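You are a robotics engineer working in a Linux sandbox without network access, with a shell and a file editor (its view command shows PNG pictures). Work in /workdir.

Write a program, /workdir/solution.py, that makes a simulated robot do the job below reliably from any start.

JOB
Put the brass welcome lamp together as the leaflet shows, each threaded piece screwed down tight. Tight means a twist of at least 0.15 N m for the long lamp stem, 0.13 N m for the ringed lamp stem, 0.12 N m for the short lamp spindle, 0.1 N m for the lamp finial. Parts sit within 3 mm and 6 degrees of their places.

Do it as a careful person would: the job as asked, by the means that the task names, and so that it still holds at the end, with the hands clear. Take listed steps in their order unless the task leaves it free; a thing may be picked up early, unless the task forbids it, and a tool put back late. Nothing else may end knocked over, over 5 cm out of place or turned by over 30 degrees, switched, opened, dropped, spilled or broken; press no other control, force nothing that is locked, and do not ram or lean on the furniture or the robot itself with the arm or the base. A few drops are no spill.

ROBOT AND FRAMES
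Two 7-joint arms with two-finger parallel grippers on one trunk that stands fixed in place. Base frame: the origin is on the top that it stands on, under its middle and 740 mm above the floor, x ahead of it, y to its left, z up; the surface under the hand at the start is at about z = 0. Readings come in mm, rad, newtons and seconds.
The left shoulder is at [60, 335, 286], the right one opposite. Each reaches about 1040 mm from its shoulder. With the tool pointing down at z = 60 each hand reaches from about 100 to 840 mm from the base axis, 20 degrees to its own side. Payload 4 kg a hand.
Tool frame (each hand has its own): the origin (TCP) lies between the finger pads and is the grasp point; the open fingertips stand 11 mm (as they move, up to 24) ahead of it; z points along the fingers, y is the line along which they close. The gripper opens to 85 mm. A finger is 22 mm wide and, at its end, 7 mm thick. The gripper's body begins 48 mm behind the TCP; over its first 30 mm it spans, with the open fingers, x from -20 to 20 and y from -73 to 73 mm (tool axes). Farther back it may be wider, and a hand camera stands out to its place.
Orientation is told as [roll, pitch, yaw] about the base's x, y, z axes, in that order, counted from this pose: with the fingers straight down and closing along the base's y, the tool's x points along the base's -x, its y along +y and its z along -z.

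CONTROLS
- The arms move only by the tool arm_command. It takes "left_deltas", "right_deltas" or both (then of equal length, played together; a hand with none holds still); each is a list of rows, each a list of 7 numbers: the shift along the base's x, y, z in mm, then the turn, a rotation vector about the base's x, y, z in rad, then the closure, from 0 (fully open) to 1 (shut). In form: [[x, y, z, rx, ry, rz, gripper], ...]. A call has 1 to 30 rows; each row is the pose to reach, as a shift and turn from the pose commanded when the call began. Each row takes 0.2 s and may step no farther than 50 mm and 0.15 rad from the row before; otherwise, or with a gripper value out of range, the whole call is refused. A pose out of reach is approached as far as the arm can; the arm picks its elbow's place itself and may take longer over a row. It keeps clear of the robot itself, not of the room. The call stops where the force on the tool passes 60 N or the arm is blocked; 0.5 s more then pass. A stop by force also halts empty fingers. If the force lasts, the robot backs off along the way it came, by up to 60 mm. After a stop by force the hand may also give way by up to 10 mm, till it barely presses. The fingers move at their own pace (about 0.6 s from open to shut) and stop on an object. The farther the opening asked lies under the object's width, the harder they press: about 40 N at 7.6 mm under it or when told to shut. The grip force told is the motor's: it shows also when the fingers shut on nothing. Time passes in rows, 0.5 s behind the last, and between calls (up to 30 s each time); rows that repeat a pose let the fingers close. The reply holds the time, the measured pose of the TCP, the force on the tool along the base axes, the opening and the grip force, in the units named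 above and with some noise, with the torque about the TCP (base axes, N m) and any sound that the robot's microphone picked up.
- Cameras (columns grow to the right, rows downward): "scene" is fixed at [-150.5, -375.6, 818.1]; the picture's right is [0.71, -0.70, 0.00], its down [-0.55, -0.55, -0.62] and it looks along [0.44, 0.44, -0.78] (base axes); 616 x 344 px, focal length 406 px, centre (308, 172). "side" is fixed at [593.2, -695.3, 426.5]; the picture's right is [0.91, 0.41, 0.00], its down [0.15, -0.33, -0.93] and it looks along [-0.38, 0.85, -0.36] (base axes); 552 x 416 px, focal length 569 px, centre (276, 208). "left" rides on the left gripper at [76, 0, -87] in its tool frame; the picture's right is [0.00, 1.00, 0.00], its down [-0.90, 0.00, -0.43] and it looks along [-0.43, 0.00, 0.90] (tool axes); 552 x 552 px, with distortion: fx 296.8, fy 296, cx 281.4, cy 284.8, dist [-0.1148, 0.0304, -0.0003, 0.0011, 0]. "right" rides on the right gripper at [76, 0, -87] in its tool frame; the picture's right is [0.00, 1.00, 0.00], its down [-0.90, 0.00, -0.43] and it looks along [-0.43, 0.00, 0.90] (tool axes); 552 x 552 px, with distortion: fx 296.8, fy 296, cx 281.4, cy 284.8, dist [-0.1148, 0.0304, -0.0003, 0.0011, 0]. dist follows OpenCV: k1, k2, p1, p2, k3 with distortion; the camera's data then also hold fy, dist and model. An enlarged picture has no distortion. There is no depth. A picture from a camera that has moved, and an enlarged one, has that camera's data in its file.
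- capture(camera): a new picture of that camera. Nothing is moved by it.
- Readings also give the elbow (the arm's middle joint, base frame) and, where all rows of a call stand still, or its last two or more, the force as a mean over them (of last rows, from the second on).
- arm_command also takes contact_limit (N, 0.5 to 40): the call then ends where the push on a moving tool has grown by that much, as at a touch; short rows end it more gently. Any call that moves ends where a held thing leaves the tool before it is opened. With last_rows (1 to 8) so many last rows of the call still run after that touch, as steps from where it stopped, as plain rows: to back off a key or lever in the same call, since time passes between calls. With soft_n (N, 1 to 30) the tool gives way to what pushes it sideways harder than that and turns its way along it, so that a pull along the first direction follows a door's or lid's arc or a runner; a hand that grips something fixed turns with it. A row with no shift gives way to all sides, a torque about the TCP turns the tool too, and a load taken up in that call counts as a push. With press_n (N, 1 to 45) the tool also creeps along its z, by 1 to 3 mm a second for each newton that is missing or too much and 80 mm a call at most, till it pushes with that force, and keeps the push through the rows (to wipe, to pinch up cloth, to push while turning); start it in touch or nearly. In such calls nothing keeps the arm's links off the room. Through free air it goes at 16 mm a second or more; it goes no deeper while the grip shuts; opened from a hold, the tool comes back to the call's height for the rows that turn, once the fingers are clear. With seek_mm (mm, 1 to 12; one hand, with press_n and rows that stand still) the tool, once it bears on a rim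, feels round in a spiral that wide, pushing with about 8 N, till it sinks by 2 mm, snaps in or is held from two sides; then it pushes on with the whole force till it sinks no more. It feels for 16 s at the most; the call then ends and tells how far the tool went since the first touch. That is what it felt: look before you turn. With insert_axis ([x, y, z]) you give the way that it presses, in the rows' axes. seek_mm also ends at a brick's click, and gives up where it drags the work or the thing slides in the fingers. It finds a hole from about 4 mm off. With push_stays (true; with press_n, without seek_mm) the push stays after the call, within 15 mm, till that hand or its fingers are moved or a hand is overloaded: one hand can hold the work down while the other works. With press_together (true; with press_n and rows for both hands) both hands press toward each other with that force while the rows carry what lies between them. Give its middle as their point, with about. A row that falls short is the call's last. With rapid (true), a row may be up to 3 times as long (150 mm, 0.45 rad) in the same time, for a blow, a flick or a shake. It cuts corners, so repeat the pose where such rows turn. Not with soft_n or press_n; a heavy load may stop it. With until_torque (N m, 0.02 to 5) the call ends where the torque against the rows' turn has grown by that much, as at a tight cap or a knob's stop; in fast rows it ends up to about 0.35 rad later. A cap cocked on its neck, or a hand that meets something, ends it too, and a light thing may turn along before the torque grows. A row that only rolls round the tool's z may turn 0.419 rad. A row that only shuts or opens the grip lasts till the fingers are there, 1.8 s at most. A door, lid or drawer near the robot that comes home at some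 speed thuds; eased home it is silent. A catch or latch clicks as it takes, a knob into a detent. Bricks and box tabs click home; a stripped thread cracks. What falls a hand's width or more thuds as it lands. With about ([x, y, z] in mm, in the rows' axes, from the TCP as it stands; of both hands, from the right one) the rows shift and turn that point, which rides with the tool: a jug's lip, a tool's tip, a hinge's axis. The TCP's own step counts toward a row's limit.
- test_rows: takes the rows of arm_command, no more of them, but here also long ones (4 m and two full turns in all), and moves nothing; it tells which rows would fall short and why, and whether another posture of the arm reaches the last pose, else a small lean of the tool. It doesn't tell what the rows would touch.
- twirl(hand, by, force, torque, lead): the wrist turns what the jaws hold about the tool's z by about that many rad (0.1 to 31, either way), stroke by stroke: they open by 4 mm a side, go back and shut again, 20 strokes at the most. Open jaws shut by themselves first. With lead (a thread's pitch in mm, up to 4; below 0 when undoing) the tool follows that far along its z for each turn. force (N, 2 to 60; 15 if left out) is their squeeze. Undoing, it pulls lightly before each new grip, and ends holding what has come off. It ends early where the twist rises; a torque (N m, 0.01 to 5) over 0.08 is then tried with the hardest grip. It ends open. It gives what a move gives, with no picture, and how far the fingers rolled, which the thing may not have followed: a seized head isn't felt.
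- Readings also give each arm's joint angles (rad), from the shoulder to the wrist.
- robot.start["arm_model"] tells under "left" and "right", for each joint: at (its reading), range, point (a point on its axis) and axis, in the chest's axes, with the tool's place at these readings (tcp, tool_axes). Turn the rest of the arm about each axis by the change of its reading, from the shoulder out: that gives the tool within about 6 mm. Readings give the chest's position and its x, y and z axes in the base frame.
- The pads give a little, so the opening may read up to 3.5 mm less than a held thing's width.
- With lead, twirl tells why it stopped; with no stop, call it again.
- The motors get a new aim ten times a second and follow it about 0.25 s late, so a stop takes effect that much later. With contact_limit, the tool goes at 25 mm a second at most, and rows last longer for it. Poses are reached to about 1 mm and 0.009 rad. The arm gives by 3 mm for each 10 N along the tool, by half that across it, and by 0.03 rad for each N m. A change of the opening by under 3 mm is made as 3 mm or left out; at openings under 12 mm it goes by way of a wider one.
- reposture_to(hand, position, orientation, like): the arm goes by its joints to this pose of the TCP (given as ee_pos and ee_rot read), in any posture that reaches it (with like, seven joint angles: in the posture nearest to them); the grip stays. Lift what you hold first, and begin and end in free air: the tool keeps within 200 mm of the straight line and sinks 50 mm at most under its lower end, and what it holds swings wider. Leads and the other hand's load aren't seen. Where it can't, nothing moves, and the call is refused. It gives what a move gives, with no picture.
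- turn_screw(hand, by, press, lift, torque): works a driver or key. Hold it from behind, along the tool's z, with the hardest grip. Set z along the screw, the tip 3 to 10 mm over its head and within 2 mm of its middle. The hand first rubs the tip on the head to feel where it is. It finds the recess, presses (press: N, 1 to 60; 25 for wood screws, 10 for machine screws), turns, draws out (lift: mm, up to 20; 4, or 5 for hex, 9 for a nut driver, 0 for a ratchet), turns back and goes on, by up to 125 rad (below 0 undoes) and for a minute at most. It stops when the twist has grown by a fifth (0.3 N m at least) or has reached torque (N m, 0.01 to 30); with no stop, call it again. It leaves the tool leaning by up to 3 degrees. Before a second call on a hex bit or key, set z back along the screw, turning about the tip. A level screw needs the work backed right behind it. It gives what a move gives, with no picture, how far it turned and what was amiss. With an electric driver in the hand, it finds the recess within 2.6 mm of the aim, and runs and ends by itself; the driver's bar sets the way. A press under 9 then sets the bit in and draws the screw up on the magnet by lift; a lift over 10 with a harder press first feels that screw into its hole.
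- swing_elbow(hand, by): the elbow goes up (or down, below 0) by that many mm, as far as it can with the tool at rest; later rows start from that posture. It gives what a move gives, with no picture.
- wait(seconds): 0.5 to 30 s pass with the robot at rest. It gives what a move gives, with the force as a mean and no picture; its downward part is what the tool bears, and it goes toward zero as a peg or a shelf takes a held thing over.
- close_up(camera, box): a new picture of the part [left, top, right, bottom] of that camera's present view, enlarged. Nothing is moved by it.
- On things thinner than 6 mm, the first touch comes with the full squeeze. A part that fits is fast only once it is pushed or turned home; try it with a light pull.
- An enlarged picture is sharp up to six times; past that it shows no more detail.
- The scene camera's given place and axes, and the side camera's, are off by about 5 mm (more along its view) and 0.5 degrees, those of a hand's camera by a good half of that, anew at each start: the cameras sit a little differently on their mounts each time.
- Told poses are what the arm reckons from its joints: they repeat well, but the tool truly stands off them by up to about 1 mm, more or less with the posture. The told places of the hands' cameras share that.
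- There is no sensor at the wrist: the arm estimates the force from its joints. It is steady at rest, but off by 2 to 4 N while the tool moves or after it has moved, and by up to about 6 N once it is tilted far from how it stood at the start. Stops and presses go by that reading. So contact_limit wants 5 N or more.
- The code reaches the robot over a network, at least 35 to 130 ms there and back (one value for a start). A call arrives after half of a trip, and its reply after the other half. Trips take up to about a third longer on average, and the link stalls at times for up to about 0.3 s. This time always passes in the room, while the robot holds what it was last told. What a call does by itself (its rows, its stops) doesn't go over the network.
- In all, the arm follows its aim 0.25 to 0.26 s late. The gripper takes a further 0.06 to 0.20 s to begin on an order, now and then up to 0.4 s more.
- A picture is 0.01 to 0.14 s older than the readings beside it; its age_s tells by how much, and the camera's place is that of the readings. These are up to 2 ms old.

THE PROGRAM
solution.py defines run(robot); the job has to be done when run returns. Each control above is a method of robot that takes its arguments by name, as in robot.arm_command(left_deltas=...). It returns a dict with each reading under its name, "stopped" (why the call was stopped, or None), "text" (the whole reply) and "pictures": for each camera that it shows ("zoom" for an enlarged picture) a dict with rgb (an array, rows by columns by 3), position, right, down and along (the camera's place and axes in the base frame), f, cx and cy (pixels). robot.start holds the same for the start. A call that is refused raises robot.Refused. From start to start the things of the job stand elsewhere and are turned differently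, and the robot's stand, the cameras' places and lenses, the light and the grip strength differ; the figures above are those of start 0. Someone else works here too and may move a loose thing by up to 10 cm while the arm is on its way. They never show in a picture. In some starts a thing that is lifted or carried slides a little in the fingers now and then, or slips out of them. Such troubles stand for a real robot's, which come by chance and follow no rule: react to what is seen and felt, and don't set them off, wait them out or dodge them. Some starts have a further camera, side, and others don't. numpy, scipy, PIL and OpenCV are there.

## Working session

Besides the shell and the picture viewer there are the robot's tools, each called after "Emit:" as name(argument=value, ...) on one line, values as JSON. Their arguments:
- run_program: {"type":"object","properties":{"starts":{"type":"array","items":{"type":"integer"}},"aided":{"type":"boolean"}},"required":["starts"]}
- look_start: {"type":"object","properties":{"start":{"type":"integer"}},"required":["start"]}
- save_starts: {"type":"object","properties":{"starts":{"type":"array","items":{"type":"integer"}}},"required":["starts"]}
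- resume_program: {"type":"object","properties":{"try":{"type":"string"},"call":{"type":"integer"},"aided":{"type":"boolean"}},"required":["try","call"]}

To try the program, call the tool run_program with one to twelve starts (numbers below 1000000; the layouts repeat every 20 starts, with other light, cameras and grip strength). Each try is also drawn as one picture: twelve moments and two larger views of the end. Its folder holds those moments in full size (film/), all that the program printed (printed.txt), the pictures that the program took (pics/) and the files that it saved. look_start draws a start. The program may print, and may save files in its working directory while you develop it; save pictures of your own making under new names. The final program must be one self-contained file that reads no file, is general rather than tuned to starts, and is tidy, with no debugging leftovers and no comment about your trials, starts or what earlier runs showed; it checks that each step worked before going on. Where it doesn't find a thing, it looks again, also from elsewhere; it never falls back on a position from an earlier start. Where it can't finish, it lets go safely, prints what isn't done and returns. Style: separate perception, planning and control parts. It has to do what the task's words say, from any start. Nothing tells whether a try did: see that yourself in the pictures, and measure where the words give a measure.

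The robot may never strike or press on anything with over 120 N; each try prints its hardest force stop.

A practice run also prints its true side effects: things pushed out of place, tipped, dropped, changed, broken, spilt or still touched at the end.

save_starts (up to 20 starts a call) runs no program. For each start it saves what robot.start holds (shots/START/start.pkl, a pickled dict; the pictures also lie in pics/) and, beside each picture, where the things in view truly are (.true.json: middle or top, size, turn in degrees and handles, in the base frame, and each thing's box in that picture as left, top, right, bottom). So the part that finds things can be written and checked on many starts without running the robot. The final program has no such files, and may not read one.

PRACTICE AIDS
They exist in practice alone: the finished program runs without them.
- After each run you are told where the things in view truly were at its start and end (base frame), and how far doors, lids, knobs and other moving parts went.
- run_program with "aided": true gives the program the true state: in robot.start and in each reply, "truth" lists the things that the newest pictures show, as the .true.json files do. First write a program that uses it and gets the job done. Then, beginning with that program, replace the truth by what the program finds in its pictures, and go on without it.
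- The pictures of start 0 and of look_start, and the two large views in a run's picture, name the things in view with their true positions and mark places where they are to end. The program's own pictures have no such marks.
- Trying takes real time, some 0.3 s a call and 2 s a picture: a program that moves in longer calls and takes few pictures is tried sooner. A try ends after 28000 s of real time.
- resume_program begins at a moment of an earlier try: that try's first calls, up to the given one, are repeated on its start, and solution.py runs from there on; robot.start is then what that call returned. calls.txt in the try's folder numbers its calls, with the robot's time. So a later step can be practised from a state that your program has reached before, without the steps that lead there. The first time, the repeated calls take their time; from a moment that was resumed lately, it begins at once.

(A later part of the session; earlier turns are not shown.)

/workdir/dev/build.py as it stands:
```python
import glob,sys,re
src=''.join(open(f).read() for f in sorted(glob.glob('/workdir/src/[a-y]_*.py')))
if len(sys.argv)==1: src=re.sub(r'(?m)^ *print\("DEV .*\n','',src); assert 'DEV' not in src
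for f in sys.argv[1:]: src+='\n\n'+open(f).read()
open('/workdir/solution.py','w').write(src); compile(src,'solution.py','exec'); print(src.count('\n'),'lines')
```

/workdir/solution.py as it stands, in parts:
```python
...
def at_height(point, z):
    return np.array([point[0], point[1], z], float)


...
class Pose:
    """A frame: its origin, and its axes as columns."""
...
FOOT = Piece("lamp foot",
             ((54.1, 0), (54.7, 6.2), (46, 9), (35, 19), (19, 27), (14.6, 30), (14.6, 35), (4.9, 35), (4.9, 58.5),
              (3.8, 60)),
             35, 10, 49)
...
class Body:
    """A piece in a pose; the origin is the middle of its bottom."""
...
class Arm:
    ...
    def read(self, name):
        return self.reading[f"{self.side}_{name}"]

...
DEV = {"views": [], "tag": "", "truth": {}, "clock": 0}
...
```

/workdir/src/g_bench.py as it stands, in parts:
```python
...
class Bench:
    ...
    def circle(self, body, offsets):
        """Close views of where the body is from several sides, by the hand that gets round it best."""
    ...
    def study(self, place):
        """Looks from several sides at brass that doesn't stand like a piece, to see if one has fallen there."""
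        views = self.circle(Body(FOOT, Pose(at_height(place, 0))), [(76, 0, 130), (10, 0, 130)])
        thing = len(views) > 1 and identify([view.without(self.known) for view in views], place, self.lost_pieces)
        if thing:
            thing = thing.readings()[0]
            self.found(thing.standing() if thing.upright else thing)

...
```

```bash
cd /workdir && cat src/d_plan.py
```

```text
# --------------------------------------------------------------------------------------------------
# Planning
# --------------------------------------------------------------------------------------------------

SIDES = {"left": 1, "right": -1}
TOOL_DOWN = np.diag([-1.0, 1.0, -1.0])
UPPER_ARM, FOREARM, WRIST_TO_TOOL = 420.8, 314.3, 309.6
FULL_OPENING = 85.0
TOP_HEIGHT = 350.0          # of the grasp point: the hand and its load pass over anything there
HEADROOM = 22.0             # between the hand with its load and what it passes over


def shoulder(side):
    return np.array([60.0, 330.0 * SIDES[side], 286.0])


def bearing(side, point):
    """The direction in which the point lies from that side's shoulder."""
    return math.atan2(point[1] - shoulder(side)[1], point[0] - shoulder(side)[0])


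def tool_pose(side, position, roll=math.pi):
    """The hand pointing down at a position.

    Roll counts from the arm's direction: at pi the camera faces away from the shoulder and the
    wrist is in the middle of its range.
    """
    return Pose(np.array(position, float), turn((bearing(side, position) + roll) * UP) @ TOOL_DOWN)


def lean_of(axis):
    """The rotation vector that tips the vertical into the given direction."""
    hinge = np.cross(UP, axis) + (1e-9, 0, 0)
    return hinge * math.atan2(np.linalg.norm(hinge), axis[2]) / np.linalg.norm(hinge)


def roll_and_lean(side, pose):
    lean = lean_of(-pose.axes[:, 2])
    level = turn(-lean) @ pose.axes @ TOOL_DOWN
    return (math.atan2(level[1, 0], level[0, 0]) - bearing(side, pose.origin)) % (2 * math.pi), lean


def wrist_of(pose):
    return pose.apply((0, 0, -WRIST_TO_TOOL))


def link_axes(twist, bend):
    return turn(twist * UP) @ turn((0, bend, 0))


def arm_pose(side, joints):
    """The tool's pose at the joint angles."""
    twists = SIDES[side] * np.array(joints[::2]) * (-1, 1, 1, 1)
    pose = Pose(shoulder(side))
    for twist, bend, length in zip(twists, joints[1::2], (UPPER_ARM, FOREARM, WRIST_TO_TOOL)):
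        axes = pose.axes @ link_axes(twist, bend)
        pose = Pose(pose.origin + length * axes[:, 2], axes)
    return Pose(pose.origin, pose.axes @ link_axes(twists[3] + math.pi, 0))


def arm_joints(side, pose):
    """The joint angles for a pose, with the elbow straight above the arm and the forearm twisted least."""
    wrist, sign = wrist_of(pose), SIDES[side]
    direction, out, up = bearing(side, wrist), gap(wrist, shoulder(side)), wrist[2] - shoulder(side)[2]
    elbow = math.acos(np.clip((out ** 2 + up ** 2 - UPPER_ARM ** 2 - FOREARM ** 2) / (2 * UPPER_ARM * FOREARM), -1, 1))
    pitch = math.atan2(out, up) - math.atan2(FOREARM * math.sin(elbow), UPPER_ARM + FOREARM * math.cos(elbow))
    hand = link_axes(direction, pitch + elbow).T @ pose.axes
    twist = wrap(2 * math.atan2(hand[1, 2], hand[0, 2])) / 2
    hand = turn(-twist * UP) @ hand
    bend, spin = math.atan2(hand[0, 2], hand[2, 2]), math.atan2(-hand[1, 0], -hand[1, 1])
    return np.array([-sign * direction, pitch, 0.0, elbow, sign * twist, bend, sign * spin])


def reach_margin(side, pose):
    """By how much the pose lies within what the arm reaches with ease; below 0 it doesn't.

    Rising close to the shoulder, the upper arm leans back, and that takes the elbow out to the side.
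    """
    wrist = wrist_of(pose)
    out, up = gap(wrist, shoulder(side)), wrist[2] - shoulder(side)[2]
    inward = max(-SIDES[side] * math.sin(bearing(side, wrist)), 0)
    across = -SIDES[side] * min(pose.origin[1], wrist[1], key=lambda y: SIDES[side] * y)
    return min(math.hypot(out, max(up, 0)) - 256, 715 - math.hypot(out, up), out - 175 - 40 * inward ** 2, 260 - across)


def sweep(side, start, end, start_roll=None):
    """Close-set poses from start to end, on a curve round the shoulder, within the wrist's range."""
    (roll, lean), (end_roll, end_lean) = roll_and_lean(side, start), roll_and_lean(side, end)
    firsts, lasts = (np.array([gap(pose.origin, shoulder(side)), bearing(side, pose.origin), pose.origin[2], r, *tip])
                     for pose, r, tip in ((start, roll if start_roll is None else start_roll, lean),
                                          (end, end_roll, end_lean)))
    count = 2 + int(gap(start.origin, end.origin) / 15 + abs(lasts[3] - firsts[3]) / 0.15)
    poses = []
    for radius, direction, z, roll, *lean in np.linspace(firsts, lasts, count):
        position = at_height(shoulder(side) + radius * heading(direction), z)
        poses.append(Pose(position, turn(lean) @ tool_pose(side, position, roll).axes))
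    return poses


def turn_between(first, second):
    return Rotation.from_matrix(second.axes @ first.axes.T).as_rotvec()


def paced(poses, step):
    """The rows for a way through the poses that sets off and arrives gently."""
    pairs = list(zip(poses, poses[1:]))
    efforts = np.cumsum([0] + [max(np.linalg.norm(b.origin - a.origin) / step,
                                   np.linalg.norm(turn_between(a, b)) / 0.14, 1e-6) for a, b in pairs])
    if efforts[-1] < 1e-3:
        return []
    times = np.linspace(0, 1, math.ceil(4 / 3 * efforts[-1]) + 1)[1:]
    shares = (2 * np.minimum(times, 0.25) ** 2 + np.clip(times - 0.25, 0, 0.5)
              + 0.125 - 2 * np.minimum(1 - times, 0.25) ** 2) * 4 / 3
    rows = []
    for index in np.interp(shares * efforts[-1], efforts, np.arange(len(poses))):
        whole = min(int(index), len(pairs) - 1)
        (a, b), part = pairs[whole], index - whole
        rows.append(Pose(a.origin + part * (b.origin - a.origin), turn(part * turn_between(a, b)) @ a.axes))
    return rows


@lru_cache(maxsize=64)
def bare_hand_points(opening):
    camera_parts = ((66, 97, -14, 14, -118, -80), (35, 78, -45, 45, -165, -138), (-55, -25, -18, 18, -120, -82))
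    points = [(x, y, z) for x0, x1, y0, y1, z0, z1 in hand_boxes(opening) + camera_parts
              for x in np.linspace(x0, x1, 3) for y in np.linspace(y0, y1, int((y1 - y0) / 15) + 2) for z in (z0, z1)]
    points += [radius * heading(angle) + z * UP for angle in RING_ANGLES[::8]
               for radius, z in ((38, -78), (38, -145), (37, -200), (55, -250), (55, -310))]
    return np.array(points, float)


def hand_points(opening, held=None):
    """Points in the tool frame all over the outside of the hand, the wrist and what it holds."""
    return np.vstack([bare_hand_points(opening)] + (list(held.rings()[:, ::6]) if held else []))


def map_pixels(points):
    return ((points[:, :2] - MAP_CORNER) / CELL)[:, ::-1]


def signed_distances(free):
    """For each cell of the map, how far it lies within the free cells; below 0 outside them."""
    inside, outside = (cv2.distanceTransform(cells.astype(np.uint8), cv2.DIST_L2, 5) for cells in (free, ~free))
    return CELL * np.where(free, inside - 0.5, 0.5 - outside).clip(-100, 100)


class Room:
    """The free space over the table, with the given things standing in it and the idle hand parked over it."""

    LAYER = 10.0

    def __init__(self, heights, things, parking):
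        circle = np.array([heading(angle) for angle in RING_ANGLES])
        blocks = [rings[lower:lower + 2].reshape(-1, 3) for thing in things
                  for rings in map(Body.rings, thing.bodies) for lower in range(len(rings) - 1)]
        blocks += [at_height(shoulder(side), 345) + 50 * circle for side in SIDES] + [1000 * UP + 35 * circle]
        known = np.zeros(heights.shape, np.float32)
        for block in sorted(blocks, key=lambda block: block[:, 2].max()):
            fill_hull(known, map_pixels(block), block[:, 2].max())
        heights = np.maximum(heights, known)
        self.distances = np.stack([signed_distances(heights <= z) for z in np.arange(0, 360, self.LAYER)])
        self.from_other_hand = {None: np.full(heights.shape, np.inf)}
        for side, other in zip(SIDES, reversed(SIDES)):
            under = np.zeros(heights.shape, np.uint8)
            fill_hull(under, map_pixels(parking[other].apply(hand_points(FULL_OPENING))))
            self.from_other_hand[side] = signed_distances(under == 0) - 12

    def clearance(self, points, side=None):
        """How far the points (along the last axis but one) of a side's hand stay from all that reaches up to them."""
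        layers = np.clip((points[..., 2] - 4) // self.LAYER, 0, len(self.distances) - 1).astype(int)
        cells = np.round((points[..., :2] - MAP_CORNER) / CELL).astype(int)
        x, y = np.moveaxis(np.clip(cells, 0, np.array(self.distances.shape[1:]) - 1), -1, 0)
        return np.minimum(self.distances[layers, x, y], self.from_other_hand[side][x, y]).min(-1)

    def route(self, side, start, goal, points, start_roll):
        """Three legs from start to goal: up, across like a string drawn over what is between, down.

        There are none where a wall or the other hand is in the way.
        """
        poses = sweep(side, start, goal, start_roll)
        lifts = np.arange(0, TOP_HEIGHT + 1, 10.0)
        needed, room_on_top = [], []
        for pose in poses:
            tried = Pose(at_height(pose.origin, -HEADROOM), pose.axes).apply(points) + lifts[:, None, None] * UP
            room = self.clearance(tried, side)
            clear = (room >= min(20, room[-1])) & (tried[..., 2].min(1) > 0)
            needed.append(max(lifts[np.argmax(clear)], pose.origin[2]))
            room_on_top.append(room[-1])
        if min(room_on_top) < min(room_on_top[0], 0):
            return []
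        needed = maximum_filter(np.array(needed), 3, mode="nearest")
        taut = needed.copy()
        for first in range(len(poses)):
            for last in range(first + 2, len(poses)):
                chord = np.linspace(needed[first], needed[last], last - first + 1)
                taut[first:last + 1] = np.maximum(taut[first:last + 1], chord)
        across = [Pose(at_height(pose.origin, z), pose.axes) for pose, z in zip(poses, taut)]
        return [start, across[0]], across, [across[-1], goal]

    def swing(self, side, joints, goal, points):
        """The stages (pose, joint angles) of the straight way by the joints to the goal; none if it isn't clear."""
        last = arm_joints(side, goal)
        swept = np.array([arm_pose(side, each).apply(points) for each in np.linspace(joints, last, 40)]) - HEADROOM * UP
        least = min(8, self.clearance(swept[0] + TOP_HEIGHT * UP, side))
        if swept[..., 2].min() < 0 or self.clearance(swept, side).min() < least:
            return []
        between = np.linspace(joints, last, 2 + int(np.abs(last - joints).max() / 0.6))[1:-1]
        return [(arm_pose(side, each), each) for each in between] + [(goal, last)]


ROLLS = math.pi + np.arange(-9, 10) * math.pi / 12
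MOST_LEAN = 1.05            # of the hand near the table
FINGER_PLAY = 18.0          # how much wider than a piece the fingers open round it
NARROW_PLAY = 8.0           # the same where there is little room
PAD_MIDDLE = 12.0           # ahead of the grasp point
TIP_GAP = 1.7               # between the fingertips and what a piece stands on

# The hand's attitude to a piece is a rotation vector in the tool frame, 0 where it comes along the
# piece's axis. With these tilts about the line along which it closes, it can stand the piece up.
TILTS = (0.0, 0.17, -0.17, 0.3, -0.3, 0.45, -0.45, 0.6, -0.6, 0.75, -0.75, 0.9, 1.05, 1.2, 1.4)
# A lying piece can also be taken across its waist from any side, or from end to end, to be laid elsewhere.
ANY_ATTITUDE = ([(0, tilt, 0) for tilt in np.arange(-9, 10) * math.pi / 12]
                + [(sign * math.pi / 2, 0, 0) for sign in (1, -1)])


@dataclass(frozen=True)
class Grasp:
    """A way to take a piece."""
    side: str
    axes: np.ndarray        # of the hand
    play: float             # how much wider than the piece the fingers open
    short: float = 0.0      # how far they stay short of their full depth

    def opening(self, body):
        return min(body.span(self.axes[:, 1])[1] + self.play, FULL_OPENING)

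    def pose(self, body):
        """The tool's pose with the pads at the middle of what they bear on, or as near as the fingertips allow."""
        middle, width = body.span(self.axes[:, 1])
        pose = Pose(middle - min(PAD_MIDDLE, fingertip_reach(width) - 8) * self.axes[:, 2], self.axes)
        tips = [(x, side * y, fingertip_reach(width)) for x in (-11, 11) for side in (-1, 1)
                for y in (width / 2, self.opening(body) / 2 + 7)]
        if width == body.piece.grip_width:
            too_deep = max(TIP_GAP, body.piece.waist - 11.5) - body.pose.local(pose.apply(tips))[:, 2].min()
            pose = pose.shifted(max(too_deep, 0) * body.pose.axes[:, 2])
        too_low = max(body.rings()[..., 2].min(), 0) + TIP_GAP - pose.apply(tips)[:, 2].min()
        return pose.shifted(max(too_low, 0) * UP - self.short * self.axes[:, 2])

    def viewpoint(self, body):
        """Where the hand stops short of the piece to look at it."""
        pose = self.pose(body)
        back = max(42 - pose.local(body.rings())[..., 2].min(), 45)
        return pose.shifted(-back * self.axes[:, 2])

    def on_pads(self, body):
        middle, width = body.span(self.axes[:, 1])
        across, _, ahead = self.pose(body).local(middle)
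        return abs(across) < 8.5 and ahead < fingertip_reach(width) - 2.5


def comfortable(side, pose):
    """Whether the arm takes the pose with its wrist well within range and its elbow not out to the side."""
    *_, bend, spin = np.abs(arm_joints(side, pose))
    outward = SIDES[side] * wrist_of(pose)[1] - max(SIDES[side] * pose.origin[1], 300)
    return reach_margin(side, pose) > 0 and bend < 1.6 and spin < 2.5 and outward < 40


def ranked_grasps(room, side, body, attitudes=((0, 0, 0),), least=4.0, most_strain=3.3):
    """The grasps in reach that leave the hand that much room, the most comfortable first.

    The map errs on the safe side, so a hand that feels its way may do with a little less than none.
    """
    tipped = lean_of(body.pose.axes[:, 2])
    level_roll = math.atan2(-tipped[0], tipped[1]) - bearing(side, body.waist)
    ranked = []
    for attitude, roll in product(attitudes, level_roll + RING_ANGLES[::5]):
        axes = turn(tipped) @ tool_pose(side, body.waist, roll).axes @ turn(attitude)
        grasp = Grasp(side, axes, FINGER_PLAY if least > 0 else NARROW_PLAY)
        if axes[2, 2] > -math.cos(MOST_LEAN + 0.01) or not grasp.on_pads(body):
            continue
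        pose, viewpoint, points = grasp.pose(body), grasp.viewpoint(body), hand_points(grasp.opening(body))
        off_table = pose.apply(points[points[:, 2] < -40])[:, 2].min() > 8
        strain = np.abs(arm_joints(side, pose)[4::2]).sum()
        if off_table and strain < most_strain and comfortable(side, pose) and comfortable(side, viewpoint):
            clearance, on_the_way = (room.clearance(each.apply(points), side) for each in (pose, viewpoint))
            if clearance >= least and on_the_way >= max(least, 0):
                awkwardness = 4 * strain + 30 * pose.lean ** 2 + 40 * abs(axes[2, 1])
                ranked.append((min(clearance, on_the_way, 22) - awkwardness, grasp))
    return [grasp for _, grasp in sorted(ranked, key=lambda entry: -entry[0])]


def lamp_leeway(lamp, grasp, body):
    """How far the hand stays from the lamp on the way out: back to the viewpoint, then up. The piece may graze it."""
    pose = grasp.pose(body)
    back = grasp.viewpoint(body).origin - pose.origin
    shifts = np.vstack([np.linspace(0 * back, back, 15), back + np.outer(np.arange(0, TALLEST, 6), UP)])[:, None]
    hand = pose.apply(hand_points(grasp.opening(body)))
    core = body.waist + 0.85 * (body.rings()[:, ::10].reshape(-1, 3) - body.waist)
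    return distance_from(lamp, hand + shifts) if distance_from(lamp, core + shifts[3:]) > 0 else 0.0


def rescuing_grasps(room, lamp, side, body, least):
    """The grasps in any attitude by which a fallen piece can be drawn out; the room is that without the lamp."""
    ranked = []
    for deep, short in product(ranked_grasps(room, side, body, ANY_ATTITUDE, least), (0, 3.5, 7)):
        grasp = replace(deep, short=short)
        leeway = lamp_leeway(lamp, grasp, body) if grasp.on_pads(body) else 0.0
        if leeway >= (1 if least < 0 else 3):
            ranked.append((min(leeway, 10) - 0.4 * short, grasp))
    return [grasp for _, grasp in sorted(ranked, key=lambda entry: -entry[0])]


def building_room(room, side, place):
    """How much room the hand has to put the lamp together at the place; below 0 it can't."""
    def grip(piece):
        return at_height(place, seat_height(piece) + piece.waist + PAD_MIDDLE)

    points = hand_points(50)
    reach = min(reach_margin(side, tool_pose(side, position)) for position in (grip(DISH), grip(FINIAL) + 45 * UP))
    return min(reach, min(room.clearance(tool_pose(side, grip(LONG_STEM), roll).apply(points), side)
                          for roll in RING_ANGLES[::10]) - 5)


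def parking_poses(side):
    """Where a hand may wait high up, from far out on its side to straight ahead of its shoulder."""
    return [tool_pose(side, (290, SIDES[side] * y, 400)) for y in (400, 365, 330)]


def outermost_parking(room, side):
    poses = parking_poses(side)
    return next((pose for pose in poses if room.clearance(pose.apply(hand_points(FULL_OPENING))) > 50), poses[-1])


def places_near(point):
    """Places on the table in front of the robot, the nearest to the point first."""
    places = np.array([(x, y, 0.0) for x in np.arange(160, 561, 20) for y in np.arange(-420, 421, 20)])
    return places[np.argsort(np.linalg.norm(places - at_height(point, 0), axis=1))]


def viewpoints(room, side, place, offsets, rolls, points):
    """Level poses, where there is room, that have the place at one of the offsets in the tool frame."""
    for offset, roll in product(offsets, rolls):
        axes = tool_pose(side, place, roll).axes
        pose = Pose(at_height(place, 0) - axes @ offset, axes)
        in_range = abs(roll_and_lean(side, pose)[0] - math.pi) < 2.5
        if in_range and reach_margin(side, pose) > 0 and room.clearance(pose.apply(points) - 8 * UP, side) > 10:
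            yield pose


def orbit(room, side, place, offsets):
    """Viewpoints on three sides of a place, for each of the offsets; higher up where there is no room."""
    points = hand_points(FULL_OPENING)
    return [pose for roll, offset in product((math.pi - 1.8, math.pi, math.pi + 1.8), offsets)
            for pose in islice(viewpoints(room, side, place, [offset + lift * UP for lift in (0, 60, 120, 180)],
                                          roll + np.array([0, 0.3, -0.3]), points), 1)]


def tilt_of(held):
    """The angle between the hand and the piece that it holds, signed as in TILTS."""
    return math.copysign(math.acos(np.clip(-held.pose.axes[2, 2], -1, 1)), held.pose.axes[0, 2])


def carrying_pose(side, held, place, roll):
    """The tool's pose with the held piece over the place, as upright as it can be held."""
    axes = tool_pose(side, place, roll).axes
    lean = lean_of(axes @ held.pose.axes[:, 2])
    axes = turn(-lean * MOST_LEAN / max(np.linalg.norm(lean), MOST_LEAN)) @ axes
    return Pose(place - axes @ held.origin, axes)


def laying_pose(side, held, place, roll):
    """The tool's pose with the held piece lying over the place."""
    axes = tool_pose(side, place, roll).axes
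    lean = lean_of(axes @ held.pose.axes[:, 2])
    axes = turn(lean * (math.pi / 2 / np.linalg.norm(lean) - 1)) @ axes
    return Pose(place + held.piece.radius * UP - axes @ held.waist, axes)


def standing_places(room, side, piece, tilt, near, suits):
    """Some places near a point, each with a roll, where a hand so tilted can stand the piece."""
    def candidates():
        for place in places_near(near):
            if room.clearance(place[None]) > piece.radius + 25 and suits(place):
                body = Body(piece, Pose(place))
                for grasp in ranked_grasps(room, side, body, [(0, min(tilt, MOST_LEAN), 0)], 12.0, 1.3)[:1]:
                    yield place, roll_and_lean(side, grasp.pose(body))[0]

    return list(islice(candidates(), 0, 60, 3))


def lying_places(room, side, held, near):
    """Some places near a point, each with a roll, where the held piece can be laid down and then stood up."""
    def candidates():
        for place, roll in product(places_near(near), ROLLS[::3]):
            pose = laying_pose(side, held, place, roll)
            roomy = room.clearance(pose.apply(points), side) > 30 and comfortable(side, pose)
            if roomy and ranked_grasps(room, side, Body(held.piece, pose @ held.pose), [(0, 0.9, 0)], 20.0):
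                yield place, roll

    points = hand_points(FULL_OPENING, held)
    return list(islice(candidates(), 0, 30, 3))
```

```bash
cd /workdir && sed -n 1,196p src/g_bench.py
```

```text
# --------------------------------------------------------------------------------------------------
# Control: getting about and looking
# --------------------------------------------------------------------------------------------------

SURVEY = ((180, 160), (300, 330), (430, 200), (530, 60))       # for the left hand; mirrored for the right one
FURTHER_SURVEY = ((300, 40), (200, -40), (420, -20), (480, 360), (230, 450), (300, 180))


class Bench:
    """The two arms, what is known of the table, and the ways to find out more."""

    def __init__(self, robot):
        self.arms = {side: Arm(robot, side) for side in SIDES}
        self.active = None
        self.parking = {side: parking_poses(side)[-1] for side in SIDES}
        self.heights = UNSEEN
        self.things = {}                # as last seen, by their lowest piece
        self.missing = set(PIECES)      # those that have yet to be found, or found again
        self.losses = Counter()         # how often each was not where it was thought to be

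    @property
    def lamp(self):
        return self.things[FOOT]

    @property
    def known(self):
        return [thing for key, thing in self.things.items() if key not in self.missing]

    @property
    def laden(self):
        return bool(self.active and self.active.held)

    def room_among(self, *things):
        return Room(self.heights, things, self.parking)

    def room(self, *without):
        return self.room_among(*(thing for key, thing in self.things.items() if key not in without))

    def found(self, thing):
        self.things[thing.pieces[0]] = thing
        self.missing.discard(thing.pieces[0])

    def lose(self, key, why):
        self.missing.add(key)
        self.losses[key] += 1
        return Trouble(f"the {key.name} {why}")

    def get_ready(self):
        for arm in self.arms.values():
            arm.rise(380)
        for side in sorted(SIDES, key=lambda side: -SIDES[side] * self.arms[side].aim.origin[1]):
            self.straighten(self.arms[side])

    def glide(self, arm, goal, room):
        """Goes to the goal along a route over what is in the way. Tells whether the arm could."""
        legs = room.route(arm.side, arm.aim, goal, hand_points(arm.opening, arm.held), arm.roll)
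        possible = bool(legs) and arm.can_follow(*legs)
        if possible:
            arm.follow(*legs)
        return possible

    def swing(self, arm, goal, room):
        """Goes to over the goal by the joints, which keeps the posture in hand, and then down."""
        for z in np.arange(goal.origin[2], TOP_HEIGHT + 100, 30):
            arm.rise(z)
            over = Pose(at_height(goal.origin, z), goal.axes)
            stages = room.swing(arm.side, arm.joints, over, hand_points(arm.opening, arm.held))
            if stages:
                arrived = all(arm.go_by_joints(*stage) for stage in stages) and arm.can_follow([arm.aim, goal])
                if arrived:
                    arm.move(goal)
                return arrived
        return False

    def travel(self, arm, goals):
        """Goes to the first of the goals that the arm can get to, and tells its index (or None)."""
        room = self.room()
        for index, goal in enumerate(goals):
            by_joints = arm.contorted or max(arm.aim.lean, goal.lean) > 0.35 or SIDES[arm.side] * goal.origin[1] > 360
            way = self.swing if by_joints else self.glide
            if way(arm, goal, room):
                return index
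        return None

    def straighten(self, arm):
        """Takes an arm that is high up to its parking place, with the elbow straight above it."""
        parking = self.parking[arm.side]
        if not (arm.go_by_joints(parking, arm_joints(arm.side, parking)) or self.swing(arm, parking, self.room())):
            raise Trouble(f"the {arm.side} arm cannot be taken out of the way")

    def park(self):
        """Takes the working arm out of the way."""
        if self.active:
            if self.travel(self.active, [self.parking[self.active.side]]) is None:
                self.active.rise(TOP_HEIGHT)
            self.straighten(self.active)
            self.active = None

    def use(self, side):
        """The arm of that side, with the other one out of its way."""
        if self.active is not self.arms[side]:
            self.park()
            self.active = self.arms[side]
        return self.active

    def spot(self, arm, key, reach=8.0):
        """Measures anew where a thing rests that is in view of the arm's camera."""
        expected = self.things[key]
        view = arm.look_closely(expected.bodies, reach + 4)
        if expected.floor > FOOT.shoulder:
            view = view.into(self.lamp, expected.floor)
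        thing, fit = locate([view], expected, arm.doubt, reach)
        if not fit.good:
            raise self.lose(key, "is not where it was")
        self.found(thing.standing() if expected.upright else thing)
        return view

    def calibrate(self, side):
        """Finds how a hand's camera truly sits, by looking at one thing from all sides."""
        arm, room = self.use(side), self.room()

        def stations(thing):
            low = max(thing.height + 50, 115)
            return orbit(room, side, thing.place, np.array([(76, 0, low), (-10, 0, low), (20, 0, min(low + 130, 380))]))

        def merit(thing):
            key, reach = thing.pieces[0], reach_margin(side, tool_pose(side, thing.place + 115 * UP))
            comfort = min(reach, gap(thing.place, (0, 0)) - 130, 90)
            plainness = 1.5 * (thing.pieces == (FOOT,)) + key.radius / 50 - 2 * self.losses[key]
            return len(stations(thing)) + comfort / 30 + plainness

        arm.set_opening(FULL_OPENING)
        for target in sorted((thing for thing in self.known if thing.upright), key=merit, reverse=True):
            key, views = target.pieces[0], []
            for pose in stations(target):
                if self.travel(arm, [pose]) is not None:
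                    views.append(self.spot(arm, key, 14.0))
            if len(views) >= 7:
                mount, thing, fit = find_mount(views, arm.mount, self.things[key])
                if fit.support > 0.5:
                    arm.mount, arm.calibrated = mount, True
                    return self.found(thing)
        raise Trouble(f"the {side} camera could not be calibrated")

    def ready_arm(self, side):
        if not self.arms[side].calibrated:
            self.calibrate(side)
        return self.use(side)

    def recognise(self, arm, guesses):
        """Takes a closer look, and notes the one of the guessed things that is clearly there."""
        keys = [thing.pieces[0] for thing in guesses]
        close = arm.look_closely([body for thing in guesses for body in thing.bodies], 12.0)
        close = close.without([thing for thing in self.known if thing.pieces[0] not in keys])
        (thing, fit), *others = sorted((locate([close], guess, arm.doubt) for guess in guesses),
                                       key=lambda entry: -entry[1].support)
        in_sight = covered(close, thing).sum() > 0.6 * draw(close.camera, thing.bodies).sum()
        clear = in_sight and fit.good and fit.support > max([0.6] + [other.support + 0.15 for _, other in others])
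        if clear:
            self.found(thing.standing())
        return clear

    def look_around(self, arm):
        """Looks for standing things. Tells the wide view, and the places of brass that is none of them."""
        wide = arm.look()
        for thing in [thing for key, thing in self.things.items() if key in self.missing and thing.upright]:
            if brass_share(wide, thing) > 0.6:
                self.recognise(arm, [thing])
        candidates = [self.things.get(key, Thing((key,))).standing() for key in PIECES
                      if key in self.things or key in self.missing]
        rest, strays = wide.without(self.known), []
        for patch, place in brass_patches(rest):
            laid = sorted((lay_over(rest, patch, thing) for thing in candidates), key=lambda entry: -entry[1])
            guesses = [thing for thing, share in laid if share > max(0.55, laid[0][1] - 0.2)]
            if not (guesses and self.recognise(arm, guesses)):
                strays.append(place)
        return wide, strays

    def circle(self, body, offsets):
        """Close views of where the body is from several sides, by the hand that gets round it best."""
        room = self.room()
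        plans = {side: orbit(room, side, body.origin, np.array(offsets)) for side in SIDES}
        side = max(SIDES, key=lambda side: len(plans[side]) + 2.5 * (self.arms[side] is self.active))
        if len(plans[side]) < 2:
            return []
        arm = self.ready_arm(side)
        arm.set_opening(FULL_OPENING)
        return [arm.look_closely([body], 12.0) for pose in plans[side] if self.travel(arm, [pose]) is not None]

    @property
    def lost_pieces(self):
        """The missing things that are single pieces."""
        return [key for key in self.missing if len(self.things.get(key, Thing((key,))).pieces) == 1]
```

```bash
cd /workdir && cat src/h_job.py
```

```text
# --------------------------------------------------------------------------------------------------
# Control: the job
# --------------------------------------------------------------------------------------------------

ATTEMPTS = 10               # for each step
SEAT_SLACK = (2.0, 0.07)    # how far a piece may stand above its seat, and lean
TWIST_MARGINS = (0.15, 0.15, 0.11, 0.08, 0.08, 0.05, 0.05)      # N m over what counts as tight, stroke by stroke
STROKE = 3.1                # of the wrist in screwing; a longer one would swing the elbow out
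STROKES = 20                # more than any thread takes
LIGHT_SQUEEZE, FIRM_SQUEEZE = 15.0, 40.0
GRASP_ROOMS = (8.0, 0.0, -4.0)          # for the hand round a piece, from ample to the least


class Job(Bench):
    """The handling of the pieces, and the steps that put the lamp together."""

    def __init__(self, robot):
        super().__init__(robot)
        self.finished = [FOOT]

    # ---- loose pieces

    def check_hold(self, arm):
        """Measures anew how the piece sits in the hand. Tells whether it is seen there."""
        held, fit = find_hold(arm.look_closely([arm.load], 10.0, past_load=False), arm.held)
        if fit.good:
            arm.held = held
        return fit.good

    def pick_up(self, piece, grasps):
        """Takes a piece with the first of the grasps that the arm can get to, and tells it (or None)."""
        if not grasps:
            return None
        arm = self.ready_arm(grasps[0].side)
        arm.set_opening(FULL_OPENING)
        body = self.things[piece].top
        for grasp in grasps[:8]:
            if self.travel(arm, [grasp.viewpoint(body)]) is not None and arm.can_follow([arm.aim, grasp.pose(body)]):
                break
        else:
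            return None
        self.spot(arm, piece)
        body = self.things[piece].top
        arm.set_opening(grasp.opening(body))
        arm.move(grasp.viewpoint(body))
        try:
            if arm.feel_to(grasp.pose(body), 8.0):
                raise self.lose(piece, "or something near it is in the fingers' way")
            self.spot(arm, piece, 3.0)
            arm.settle(grasp.pose(self.things[piece].top), 0.45)
            if not arm.grip(self.things[piece].top):
                raise self.lose(piece, "was not gripped")
        except Trouble:
            arm.set_opening(grasp.opening(body))
            arm.move(grasp.viewpoint(body))
            raise
        del self.things[piece]
        return grasp

    def put_down(self, arm, places, pose_over=carrying_pose):
        """Sets the held piece on the table, at the first of the places that the arm can get to."""
        piece = arm.held.piece
        index = self.travel(arm, (pose_over(arm.side, arm.held, place + 50 * UP, roll) for place, roll in places))
        if index is None:
            raise Trouble(f"there is nowhere to put the {piece.name}")
        place, roll = places[index]
        if self.check_hold(arm):
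            arm.move(pose_over(arm.side, arm.held, place + 15 * UP, roll))
        resting = (pose_over(arm.side, arm.held, place, roll) @ arm.held.pose).origin[2]
        arm.lower_load(resting - 15, resting + 2, 8.0)
        thing = Thing((piece,), arm.load.pose)
        self.found(thing.standing(thing.place) if thing.pose.lean < 1.0 else thing)
        arm.let_go()

    def free_hand(self):
        """Leaves the working hand open and empty."""
        arm = self.active
        if arm and arm.held:
            self.search()
            room, piece, near, tilt = self.room(), arm.held.piece, arm.load.origin, tilt_of(arm.held)
            if min(TILTS) - 0.05 < tilt < max(TILTS) + 0.05:
                self.put_down(arm, [place for suits in (self.handy_places(piece, 15.0), lambda _: True)
                                    for place in standing_places(room, arm.side, piece, tilt, near, suits)])
            else:
                self.put_down(arm, lying_places(room, arm.side, arm.held, near), laying_pose)
        elif arm and arm.closure:
            arm.release()

    # ---- bringing the pieces within reach

    def builders(self):
        """The sides whose hands can put the lamp together where it stands, the handier one first."""
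        bare = self.room_among()
        ease = {side: building_room(bare, side, self.lamp.place) for side in SIDES}
        return sorted((side for side in SIDES if ease[side] >= 0), reverse=True,
                      key=lambda side: (self.arms[side].calibrated, self.arms[side] is self.active, ease[side]))

    def handy_places(self, piece, least):
        """A test of whether a hand has that much room for the piece at a place, when its turn has come."""
        if piece is FOOT:
            bare = self.room_among()
            return lambda place: max(building_room(bare, side, place) for side in SIDES) >= least
        turn_of = PIECES.index(piece)
        later = [thing for thing in self.known if PIECES.index(thing.pieces[0]) > turn_of]
        room, sides = self.room_among(*later, Thing(PIECES[:turn_of], self.lamp.pose)), self.builders()
        return lambda place: (gap(place, self.lamp.place) > DISH.radius + piece.radius + least and any(
            ranked_grasps(room, side, Body(piece, Pose(place)), least=least) for side in sides))

    def relocate(self, piece, suits):
        """Stands a piece at the nearest free place that suits. Tells whether a hand could."""
        room, thing = self.room(piece), self.things[piece]
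        sides = sorted(SIDES, key=lambda side: not self.arms[side].calibrated)
        tilts = sorted(TILTS, key=lambda tilt: abs(tilt - 0.7 * thing.pose.lean))
        for least, tilt, side, lying in product(GRASP_ROOMS, tilts, sides, thing.readings()):
            grasps = ranked_grasps(room, side, lying.top, [(0, tilt, 0)], least)
            places = grasps and standing_places(room, side, piece, tilt, thing.place, suits)
            if places:
                self.things[piece] = lying
                if self.pick_up(piece, grasps):
                    self.put_down(self.active, places)
                    return True
        return False

    def rescue(self, piece):
        """Draws a fallen piece out to where there is room to stand it up. Tells whether a hand could."""
        room, body = self.room(piece, FOOT), self.things[piece].top
        for least, side in product(GRASP_ROOMS[1:], SIDES):
            grasp = self.pick_up(piece, rescuing_grasps(room, self.lamp, side, body, least))
            if grasp:
                self.active.move(grasp.viewpoint(self.active.load))
                self.free_hand()
                return True
        return False

    def make_room(self):
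        """Stands up the pieces that have fallen, and moves those that are out of reach or too near the lamp."""
        if not self.builders() and len(self.lamp.pieces) == 1:
            self.relocate(FOOT, self.handy_places(FOOT, 15.0))
        if not self.builders():
            raise Trouble("neither hand can work where the lamp stands")
        for piece in PIECES[len(self.lamp.pieces):]:
            thing = self.things.get(piece)
            if piece in self.missing or (thing.upright and self.handy_places(piece, 6.0)(thing.place)):
                continue
            handy = self.handy_places(piece, 15.0)
            if not self.relocate(piece, handy) and self.rescue(piece) and not self.things[piece].upright:
                self.relocate(piece, handy)

    def fetch(self, piece):
        """Takes the piece up with a hand that can put it on the lamp."""
        thing = self.things[piece]
        if not thing.upright:
            raise self.lose(piece, "cannot be stood up")
        for side in self.builders():
            if self.pick_up(piece, ranked_grasps(self.room(piece), side, thing.top)):
                return self.active
        handy = self.handy_places(piece, 15.0)
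        self.relocate(piece, lambda place: gap(place, thing.place) > 60 and handy(place))
        raise Trouble(f"the {piece.name} was out of reach")

    # ---- work on the lamp

    def stack(self, body):
        """Notes that the piece is on the lamp. Only the bowl's spouts tell a turn about its axis."""
        pose = Pose(self.lamp.place, body.pose.axes if body.piece is BOWL else self.lamp.pose.axes)
        self.things[FOOT] = Thing(self.lamp.pieces + (body.piece,), pose).standing(pose.origin)
        self.things.pop(body.piece, None)
        self.missing.discard(body.piece)

    def unstack(self):
        self.things[FOOT] = Thing(self.lamp.pieces[:-1], self.lamp.pose)

    def take_aim(self, arm, attempt):
        """Stops beside the lamp's stud to measure where it stands and how the piece sits in the hand."""
        place, height = self.lamp.place, self.lamp.height + 30 + arm.held.origin[2]
        rolls = sorted(ROLLS, key=lambda roll: abs(roll - math.pi - 0.8 * attempt * (-1) ** attempt))
        aside = math.copysign(95, tool_pose(arm.side, place, rolls[0]).axes[:, 1] @ (place - arm.aim.origin))
        offsets = [(45, aside, height), (45, -aside, height), (76, 0, height), (35, 0, height)]
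        room, points = self.room(), hand_points(arm.opening, arm.held)
        stations = (pose for some in (rolls[:5], rolls[5:])
                    for pose in viewpoints(room, arm.side, place, offsets, some, points))
        if self.travel(arm, stations) is None:
            raise Trouble("the lamp is out of reach")
        self.spot(arm, FOOT)
        if not self.check_hold(arm) or arm.held.pose.lean > 0.04 or arm.held.waist[2] > PAD_MIDDLE + 9:
            raise Trouble(f"the {arm.held.piece.name} has shifted in the hand")

    def put_on(self, arm):
        """Lowers the held piece onto the lamp's stud, as far as it goes without turning."""
        piece, tip = arm.held.piece, self.lamp.height
        seat = seat_height(piece)
        highest = tip - 1.5 if piece.lead else seat + 1.5
        for attempt in range(3):
            self.take_aim(arm, attempt)
            roll = roll_and_lean(arm.side, Pose(self.lamp.place, arm.aim.axes))[0]
            arm.move(carrying_pose(arm.side, arm.held, at_height(self.lamp.place, tip + 14), roll))
            arm.settle(carrying_pose(arm.side, arm.held, at_height(self.lamp.place, tip + 2.5), roll))
            borne = arm.lower_load(seat - 6, highest, 10.0)
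            print("DEV depth", piece.name, np.round(arm.load.origin - at_height(self.lamp.place, seat), 2), arm.read("contact_force"), borne)
            if borne and seat - 2 < arm.load.origin[2] < highest:
                return self.stack(arm.load)
            arm.move(arm.aim.shifted((tip + 30 - arm.load.origin[2]) * UP))
        raise Trouble(f"the {piece.name} does not go onto the stud")

    def stroke(self, arm, angle, margin, squeeze):
        """Turns the lamp's top piece by one stroke. Tells how far the fingers rolled and why they stopped.

        An open hand is first centred on the piece and wound back, such that the elbow swings inward.
        """
        piece = self.lamp.pieces[-1]
        if arm.held:
            angle /= 2
        else:
            roll = math.pi + 0.75 * SIDES[arm.side] + angle / 2
            wound = tool_pose(arm.side, at_height(self.lamp.place, arm.aim.origin[2]), roll)
            arm.follow(sweep(arm.side, arm.aim, wound, arm.roll))
        rolled, stopped = arm.twirl(angle, piece.lead, piece.twist + margin, squeeze)
        print("DEV twirl", rolled, stopped or None, np.round(arm.pose.origin - self.lamp.top.origin, 1), np.round(roll_and_lean(arm.side, arm.pose)[1], 3), round(arm.roll, 2), arm.joints[[2, 4]], arm.opening)
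        return rolled, stopped

    def tighten(self, arm, body):
        """Screws the top piece down from where it is. Tells whether it then bears the torque anew without turning on.

        A light squeeze spares the thread while the piece runs; a firm one keeps the pads from creeping on it.
        Where they slip all the same, the piece is as tight as they can make it, and less is asked of them next.
        """
        turns = (body.origin[2] - seat_height(body.piece) + SEAT_SLACK[0]) / body.piece.lead
        for _ in range(math.ceil(2 * math.pi * turns / STROKE)):
            if self.stroke(arm, STROKE, TWIST_MARGINS[0], LIGHT_SQUEEZE)[1]:
                break
        times_borne = 0
        for margin in TWIST_MARGINS:
            rolled, stopped = self.stroke(arm, STROKE, margin, FIRM_SQUEEZE)
            if "torque asked" in stopped:
                times_borne += 1
                if rolled < 0.1 or times_borne > 2:
                    return True
            elif stopped and "slip" not in stopped:
                break
        return False

    def inspect(self, arm):
        """Looks at the lamp from the side. Tells how far its top piece stands above its seat, and leans."""
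        piece, height = self.lamp.pieces[-1], max(self.lamp.height + 42, 105)
        arm.rise(height)
        arm.set_opening(FULL_OPENING)
        stations = list(viewpoints(self.room(), arm.side, self.lamp.place, [(-95, 0, height), (-60, 0, height)],
                                   sorted(ROLLS, key=lambda roll: abs(roll - arm.roll)), hand_points(FULL_OPENING)))
        views = []
        while len(views) < 3 and self.travel(arm, stations) is not None:
            views.append(arm.look_closely(self.lamp.bodies))
            lamp, rise, lean, fit = find_seating(views[-1], self.lamp)
            print("DEV seat", np.round([*(lamp.place - self.lamp.place)[:2], rise, lean], 3), round(fit.support, 2), round(fit.agreement, 2), fit.points)
            if fit.good:
                self.found(lamp)
                return rise, lean
            stations = [pose for pose in stations if np.linalg.norm(turn_between(pose, arm.aim)) > 0.9]
        if not views or min(brass_share(view, Thing(self.lamp.pieces[:-1], self.lamp.pose)) for view in views) < 0.85:
            raise self.lose(FOOT, "is not where it was")
        self.unstack()
        self.things[piece] = Thing((piece,), self.lamp.pose)
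        raise self.lose(piece, "is not on the lamp")

    def seated(self, arm):
        rise, lean = self.inspect(arm)
        return rise <= SEAT_SLACK[0] and lean <= SEAT_SLACK[1]

    def reach_for_top(self):
        """Brings an open hand round the lamp's top piece. Tells the arm and the piece's body."""
        if not self.builders():
            raise Trouble("neither hand can work where the lamp stands")
        arm = self.ready_arm(self.builders()[0])
        rise, _ = self.inspect(arm)
        top = Body(self.lamp.top.piece, self.lamp.top.pose.shifted(rise * UP))
        grasp = Grasp(arm.side, tool_pose(arm.side, top.origin).axes, FINGER_PLAY)
        arm.set_opening(grasp.opening(top))
        if self.travel(arm, [grasp.viewpoint(top)]) is None or arm.feel_to(grasp.pose(top), 8.0):
            raise Trouble(f"the {top.piece.name} cannot be reached on the lamp")
        return arm, top

    def take_off(self):
        """Takes the top piece off the lamp again."""
        arm, top = self.reach_for_top()
        in_hand = arm.pose.inverse() @ top.pose
        for _ in range(STROKES if top.piece.lead else 0):
            if self.stroke(arm, -STROKE, 0.4, FIRM_SQUEEZE)[1]:
                break
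        if not arm.grip(Body(top.piece, arm.pose @ in_hand)):
            raise Trouble(f"the {top.piece.name} was not gripped")
        self.unstack()
        if arm.feel_to(arm.aim.shifted(45 * UP), 8.0):
            self.stack(arm.load)
            arm.let_go()
            raise Trouble(f"the {top.piece.name} does not come off the lamp")

    # ---- the course of the job

    def add(self, piece):
        """One step of the leaflet, from whatever state an earlier attempt has left."""
        self.free_hand()
        self.search()
        for key in self.missing & {FOOT, piece}:
            raise Trouble(f"the {key.name} is not found")
        if piece in self.lamp.pieces:
            arm, body = self.reach_for_top()
        else:
            self.make_room()
            arm = self.fetch(piece)
            self.put_on(arm)
            body = arm.load
        tight = not piece.lead or self.tighten(arm, body)
        arm.release()
        if not tight:
            raise Trouble(f"the {piece.name} is not tight yet")
        if not self.seated(arm) and not self.seated(arm):
            self.take_off()
            raise Trouble(f"the {piece.name} did not come to sit on its seat")
        self.finished.append(piece)

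    def note_fall(self, body):
        """A piece has fallen from where the body is. It may be on the stud, or have hit the things near it."""
        self.things[body.piece] = Thing((body.piece,), body.pose).standing()
        self.missing |= {key for key, thing in self.things.items() if gap(thing.place, body.origin) < 150}
        if PIECES.index(body.piece) == len(self.lamp.pieces) and gap(body.origin, self.lamp.place) < 12:
            self.stack(body)

    def withdraw(self):
        self.free_hand()
        self.park()

    def persist(self, step, *arguments):
        """Tries a step until it works, each time from the state that is left. Tells whether it did."""
        for _ in range(ATTEMPTS):
            try:
                step(*arguments)
                return True
            except Exception as trouble:        # a refused call, too, must leave the way open to let go safely
                print(f"Setback: {trouble}")
                if isinstance(trouble, Drop):
                    self.note_fall(trouble.load)
        return False

    def build(self):
        """Does as much of the job as it can, and tells the pieces that are not done."""
        if self.persist(self.get_ready) and self.persist(self.survey):
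            for piece in PIECES[1:]:
                if not self.persist(self.add, piece):
                    break
        self.persist(self.withdraw)
        return [piece for piece in PIECES if piece not in self.finished]


def run(robot):
    undone = Job(robot).build()
    print("Not done: " + ", ".join(piece.name for piece in undone) if undone else "The lamp is put together.")
```

```bash
cd /workdir && python3 - <<'EOF'
p='src/g_bench.py'
s=open(p).read()
old='''        views = self.circle(Body(FOOT, Pose(at_height(place, 0))), [(76, 0, 130), (10, 0, 130)])
'''
new='''        largest = Body(FOOT, Pose(at_height(place, 0)))
        views = self.circle(largest, [(76, 0, 130), (10, 0, 130)])
        if len(views) < 2:
            views += self.circle(largest, [(-60, 0, 200), (-120, 0, 200)])
'''
assert old in s
open(p,'w').write(s.replace(old,new))
EOF
python3 dev/build.py && awk 'length>120' solution.py | wc -l; grep -c "DEV" solution.py; wc -l solution.py; python3 -c "import solution" && python3 -m pyflakes solution.py 2>&1 | head; cp solution.py clean_1610.py; cp -r src src_bak_1610; grep -n "open(\|pickle\|truth\|import " solution.py
```

```text
1956 lines
0
0
1956 solution.py
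python3.13: No module named pyflakes
7:import copy
8:import math
9:from collections import Counter
10:from dataclasses import dataclass, field, replace
11:from functools import lru_cache
12:from itertools import islice, product
14:import cv2
15:import numpy as np
16:from scipy.ndimage import map_coordinates, maximum_filter
17:from scipy.spatial.transform import Rotation
```

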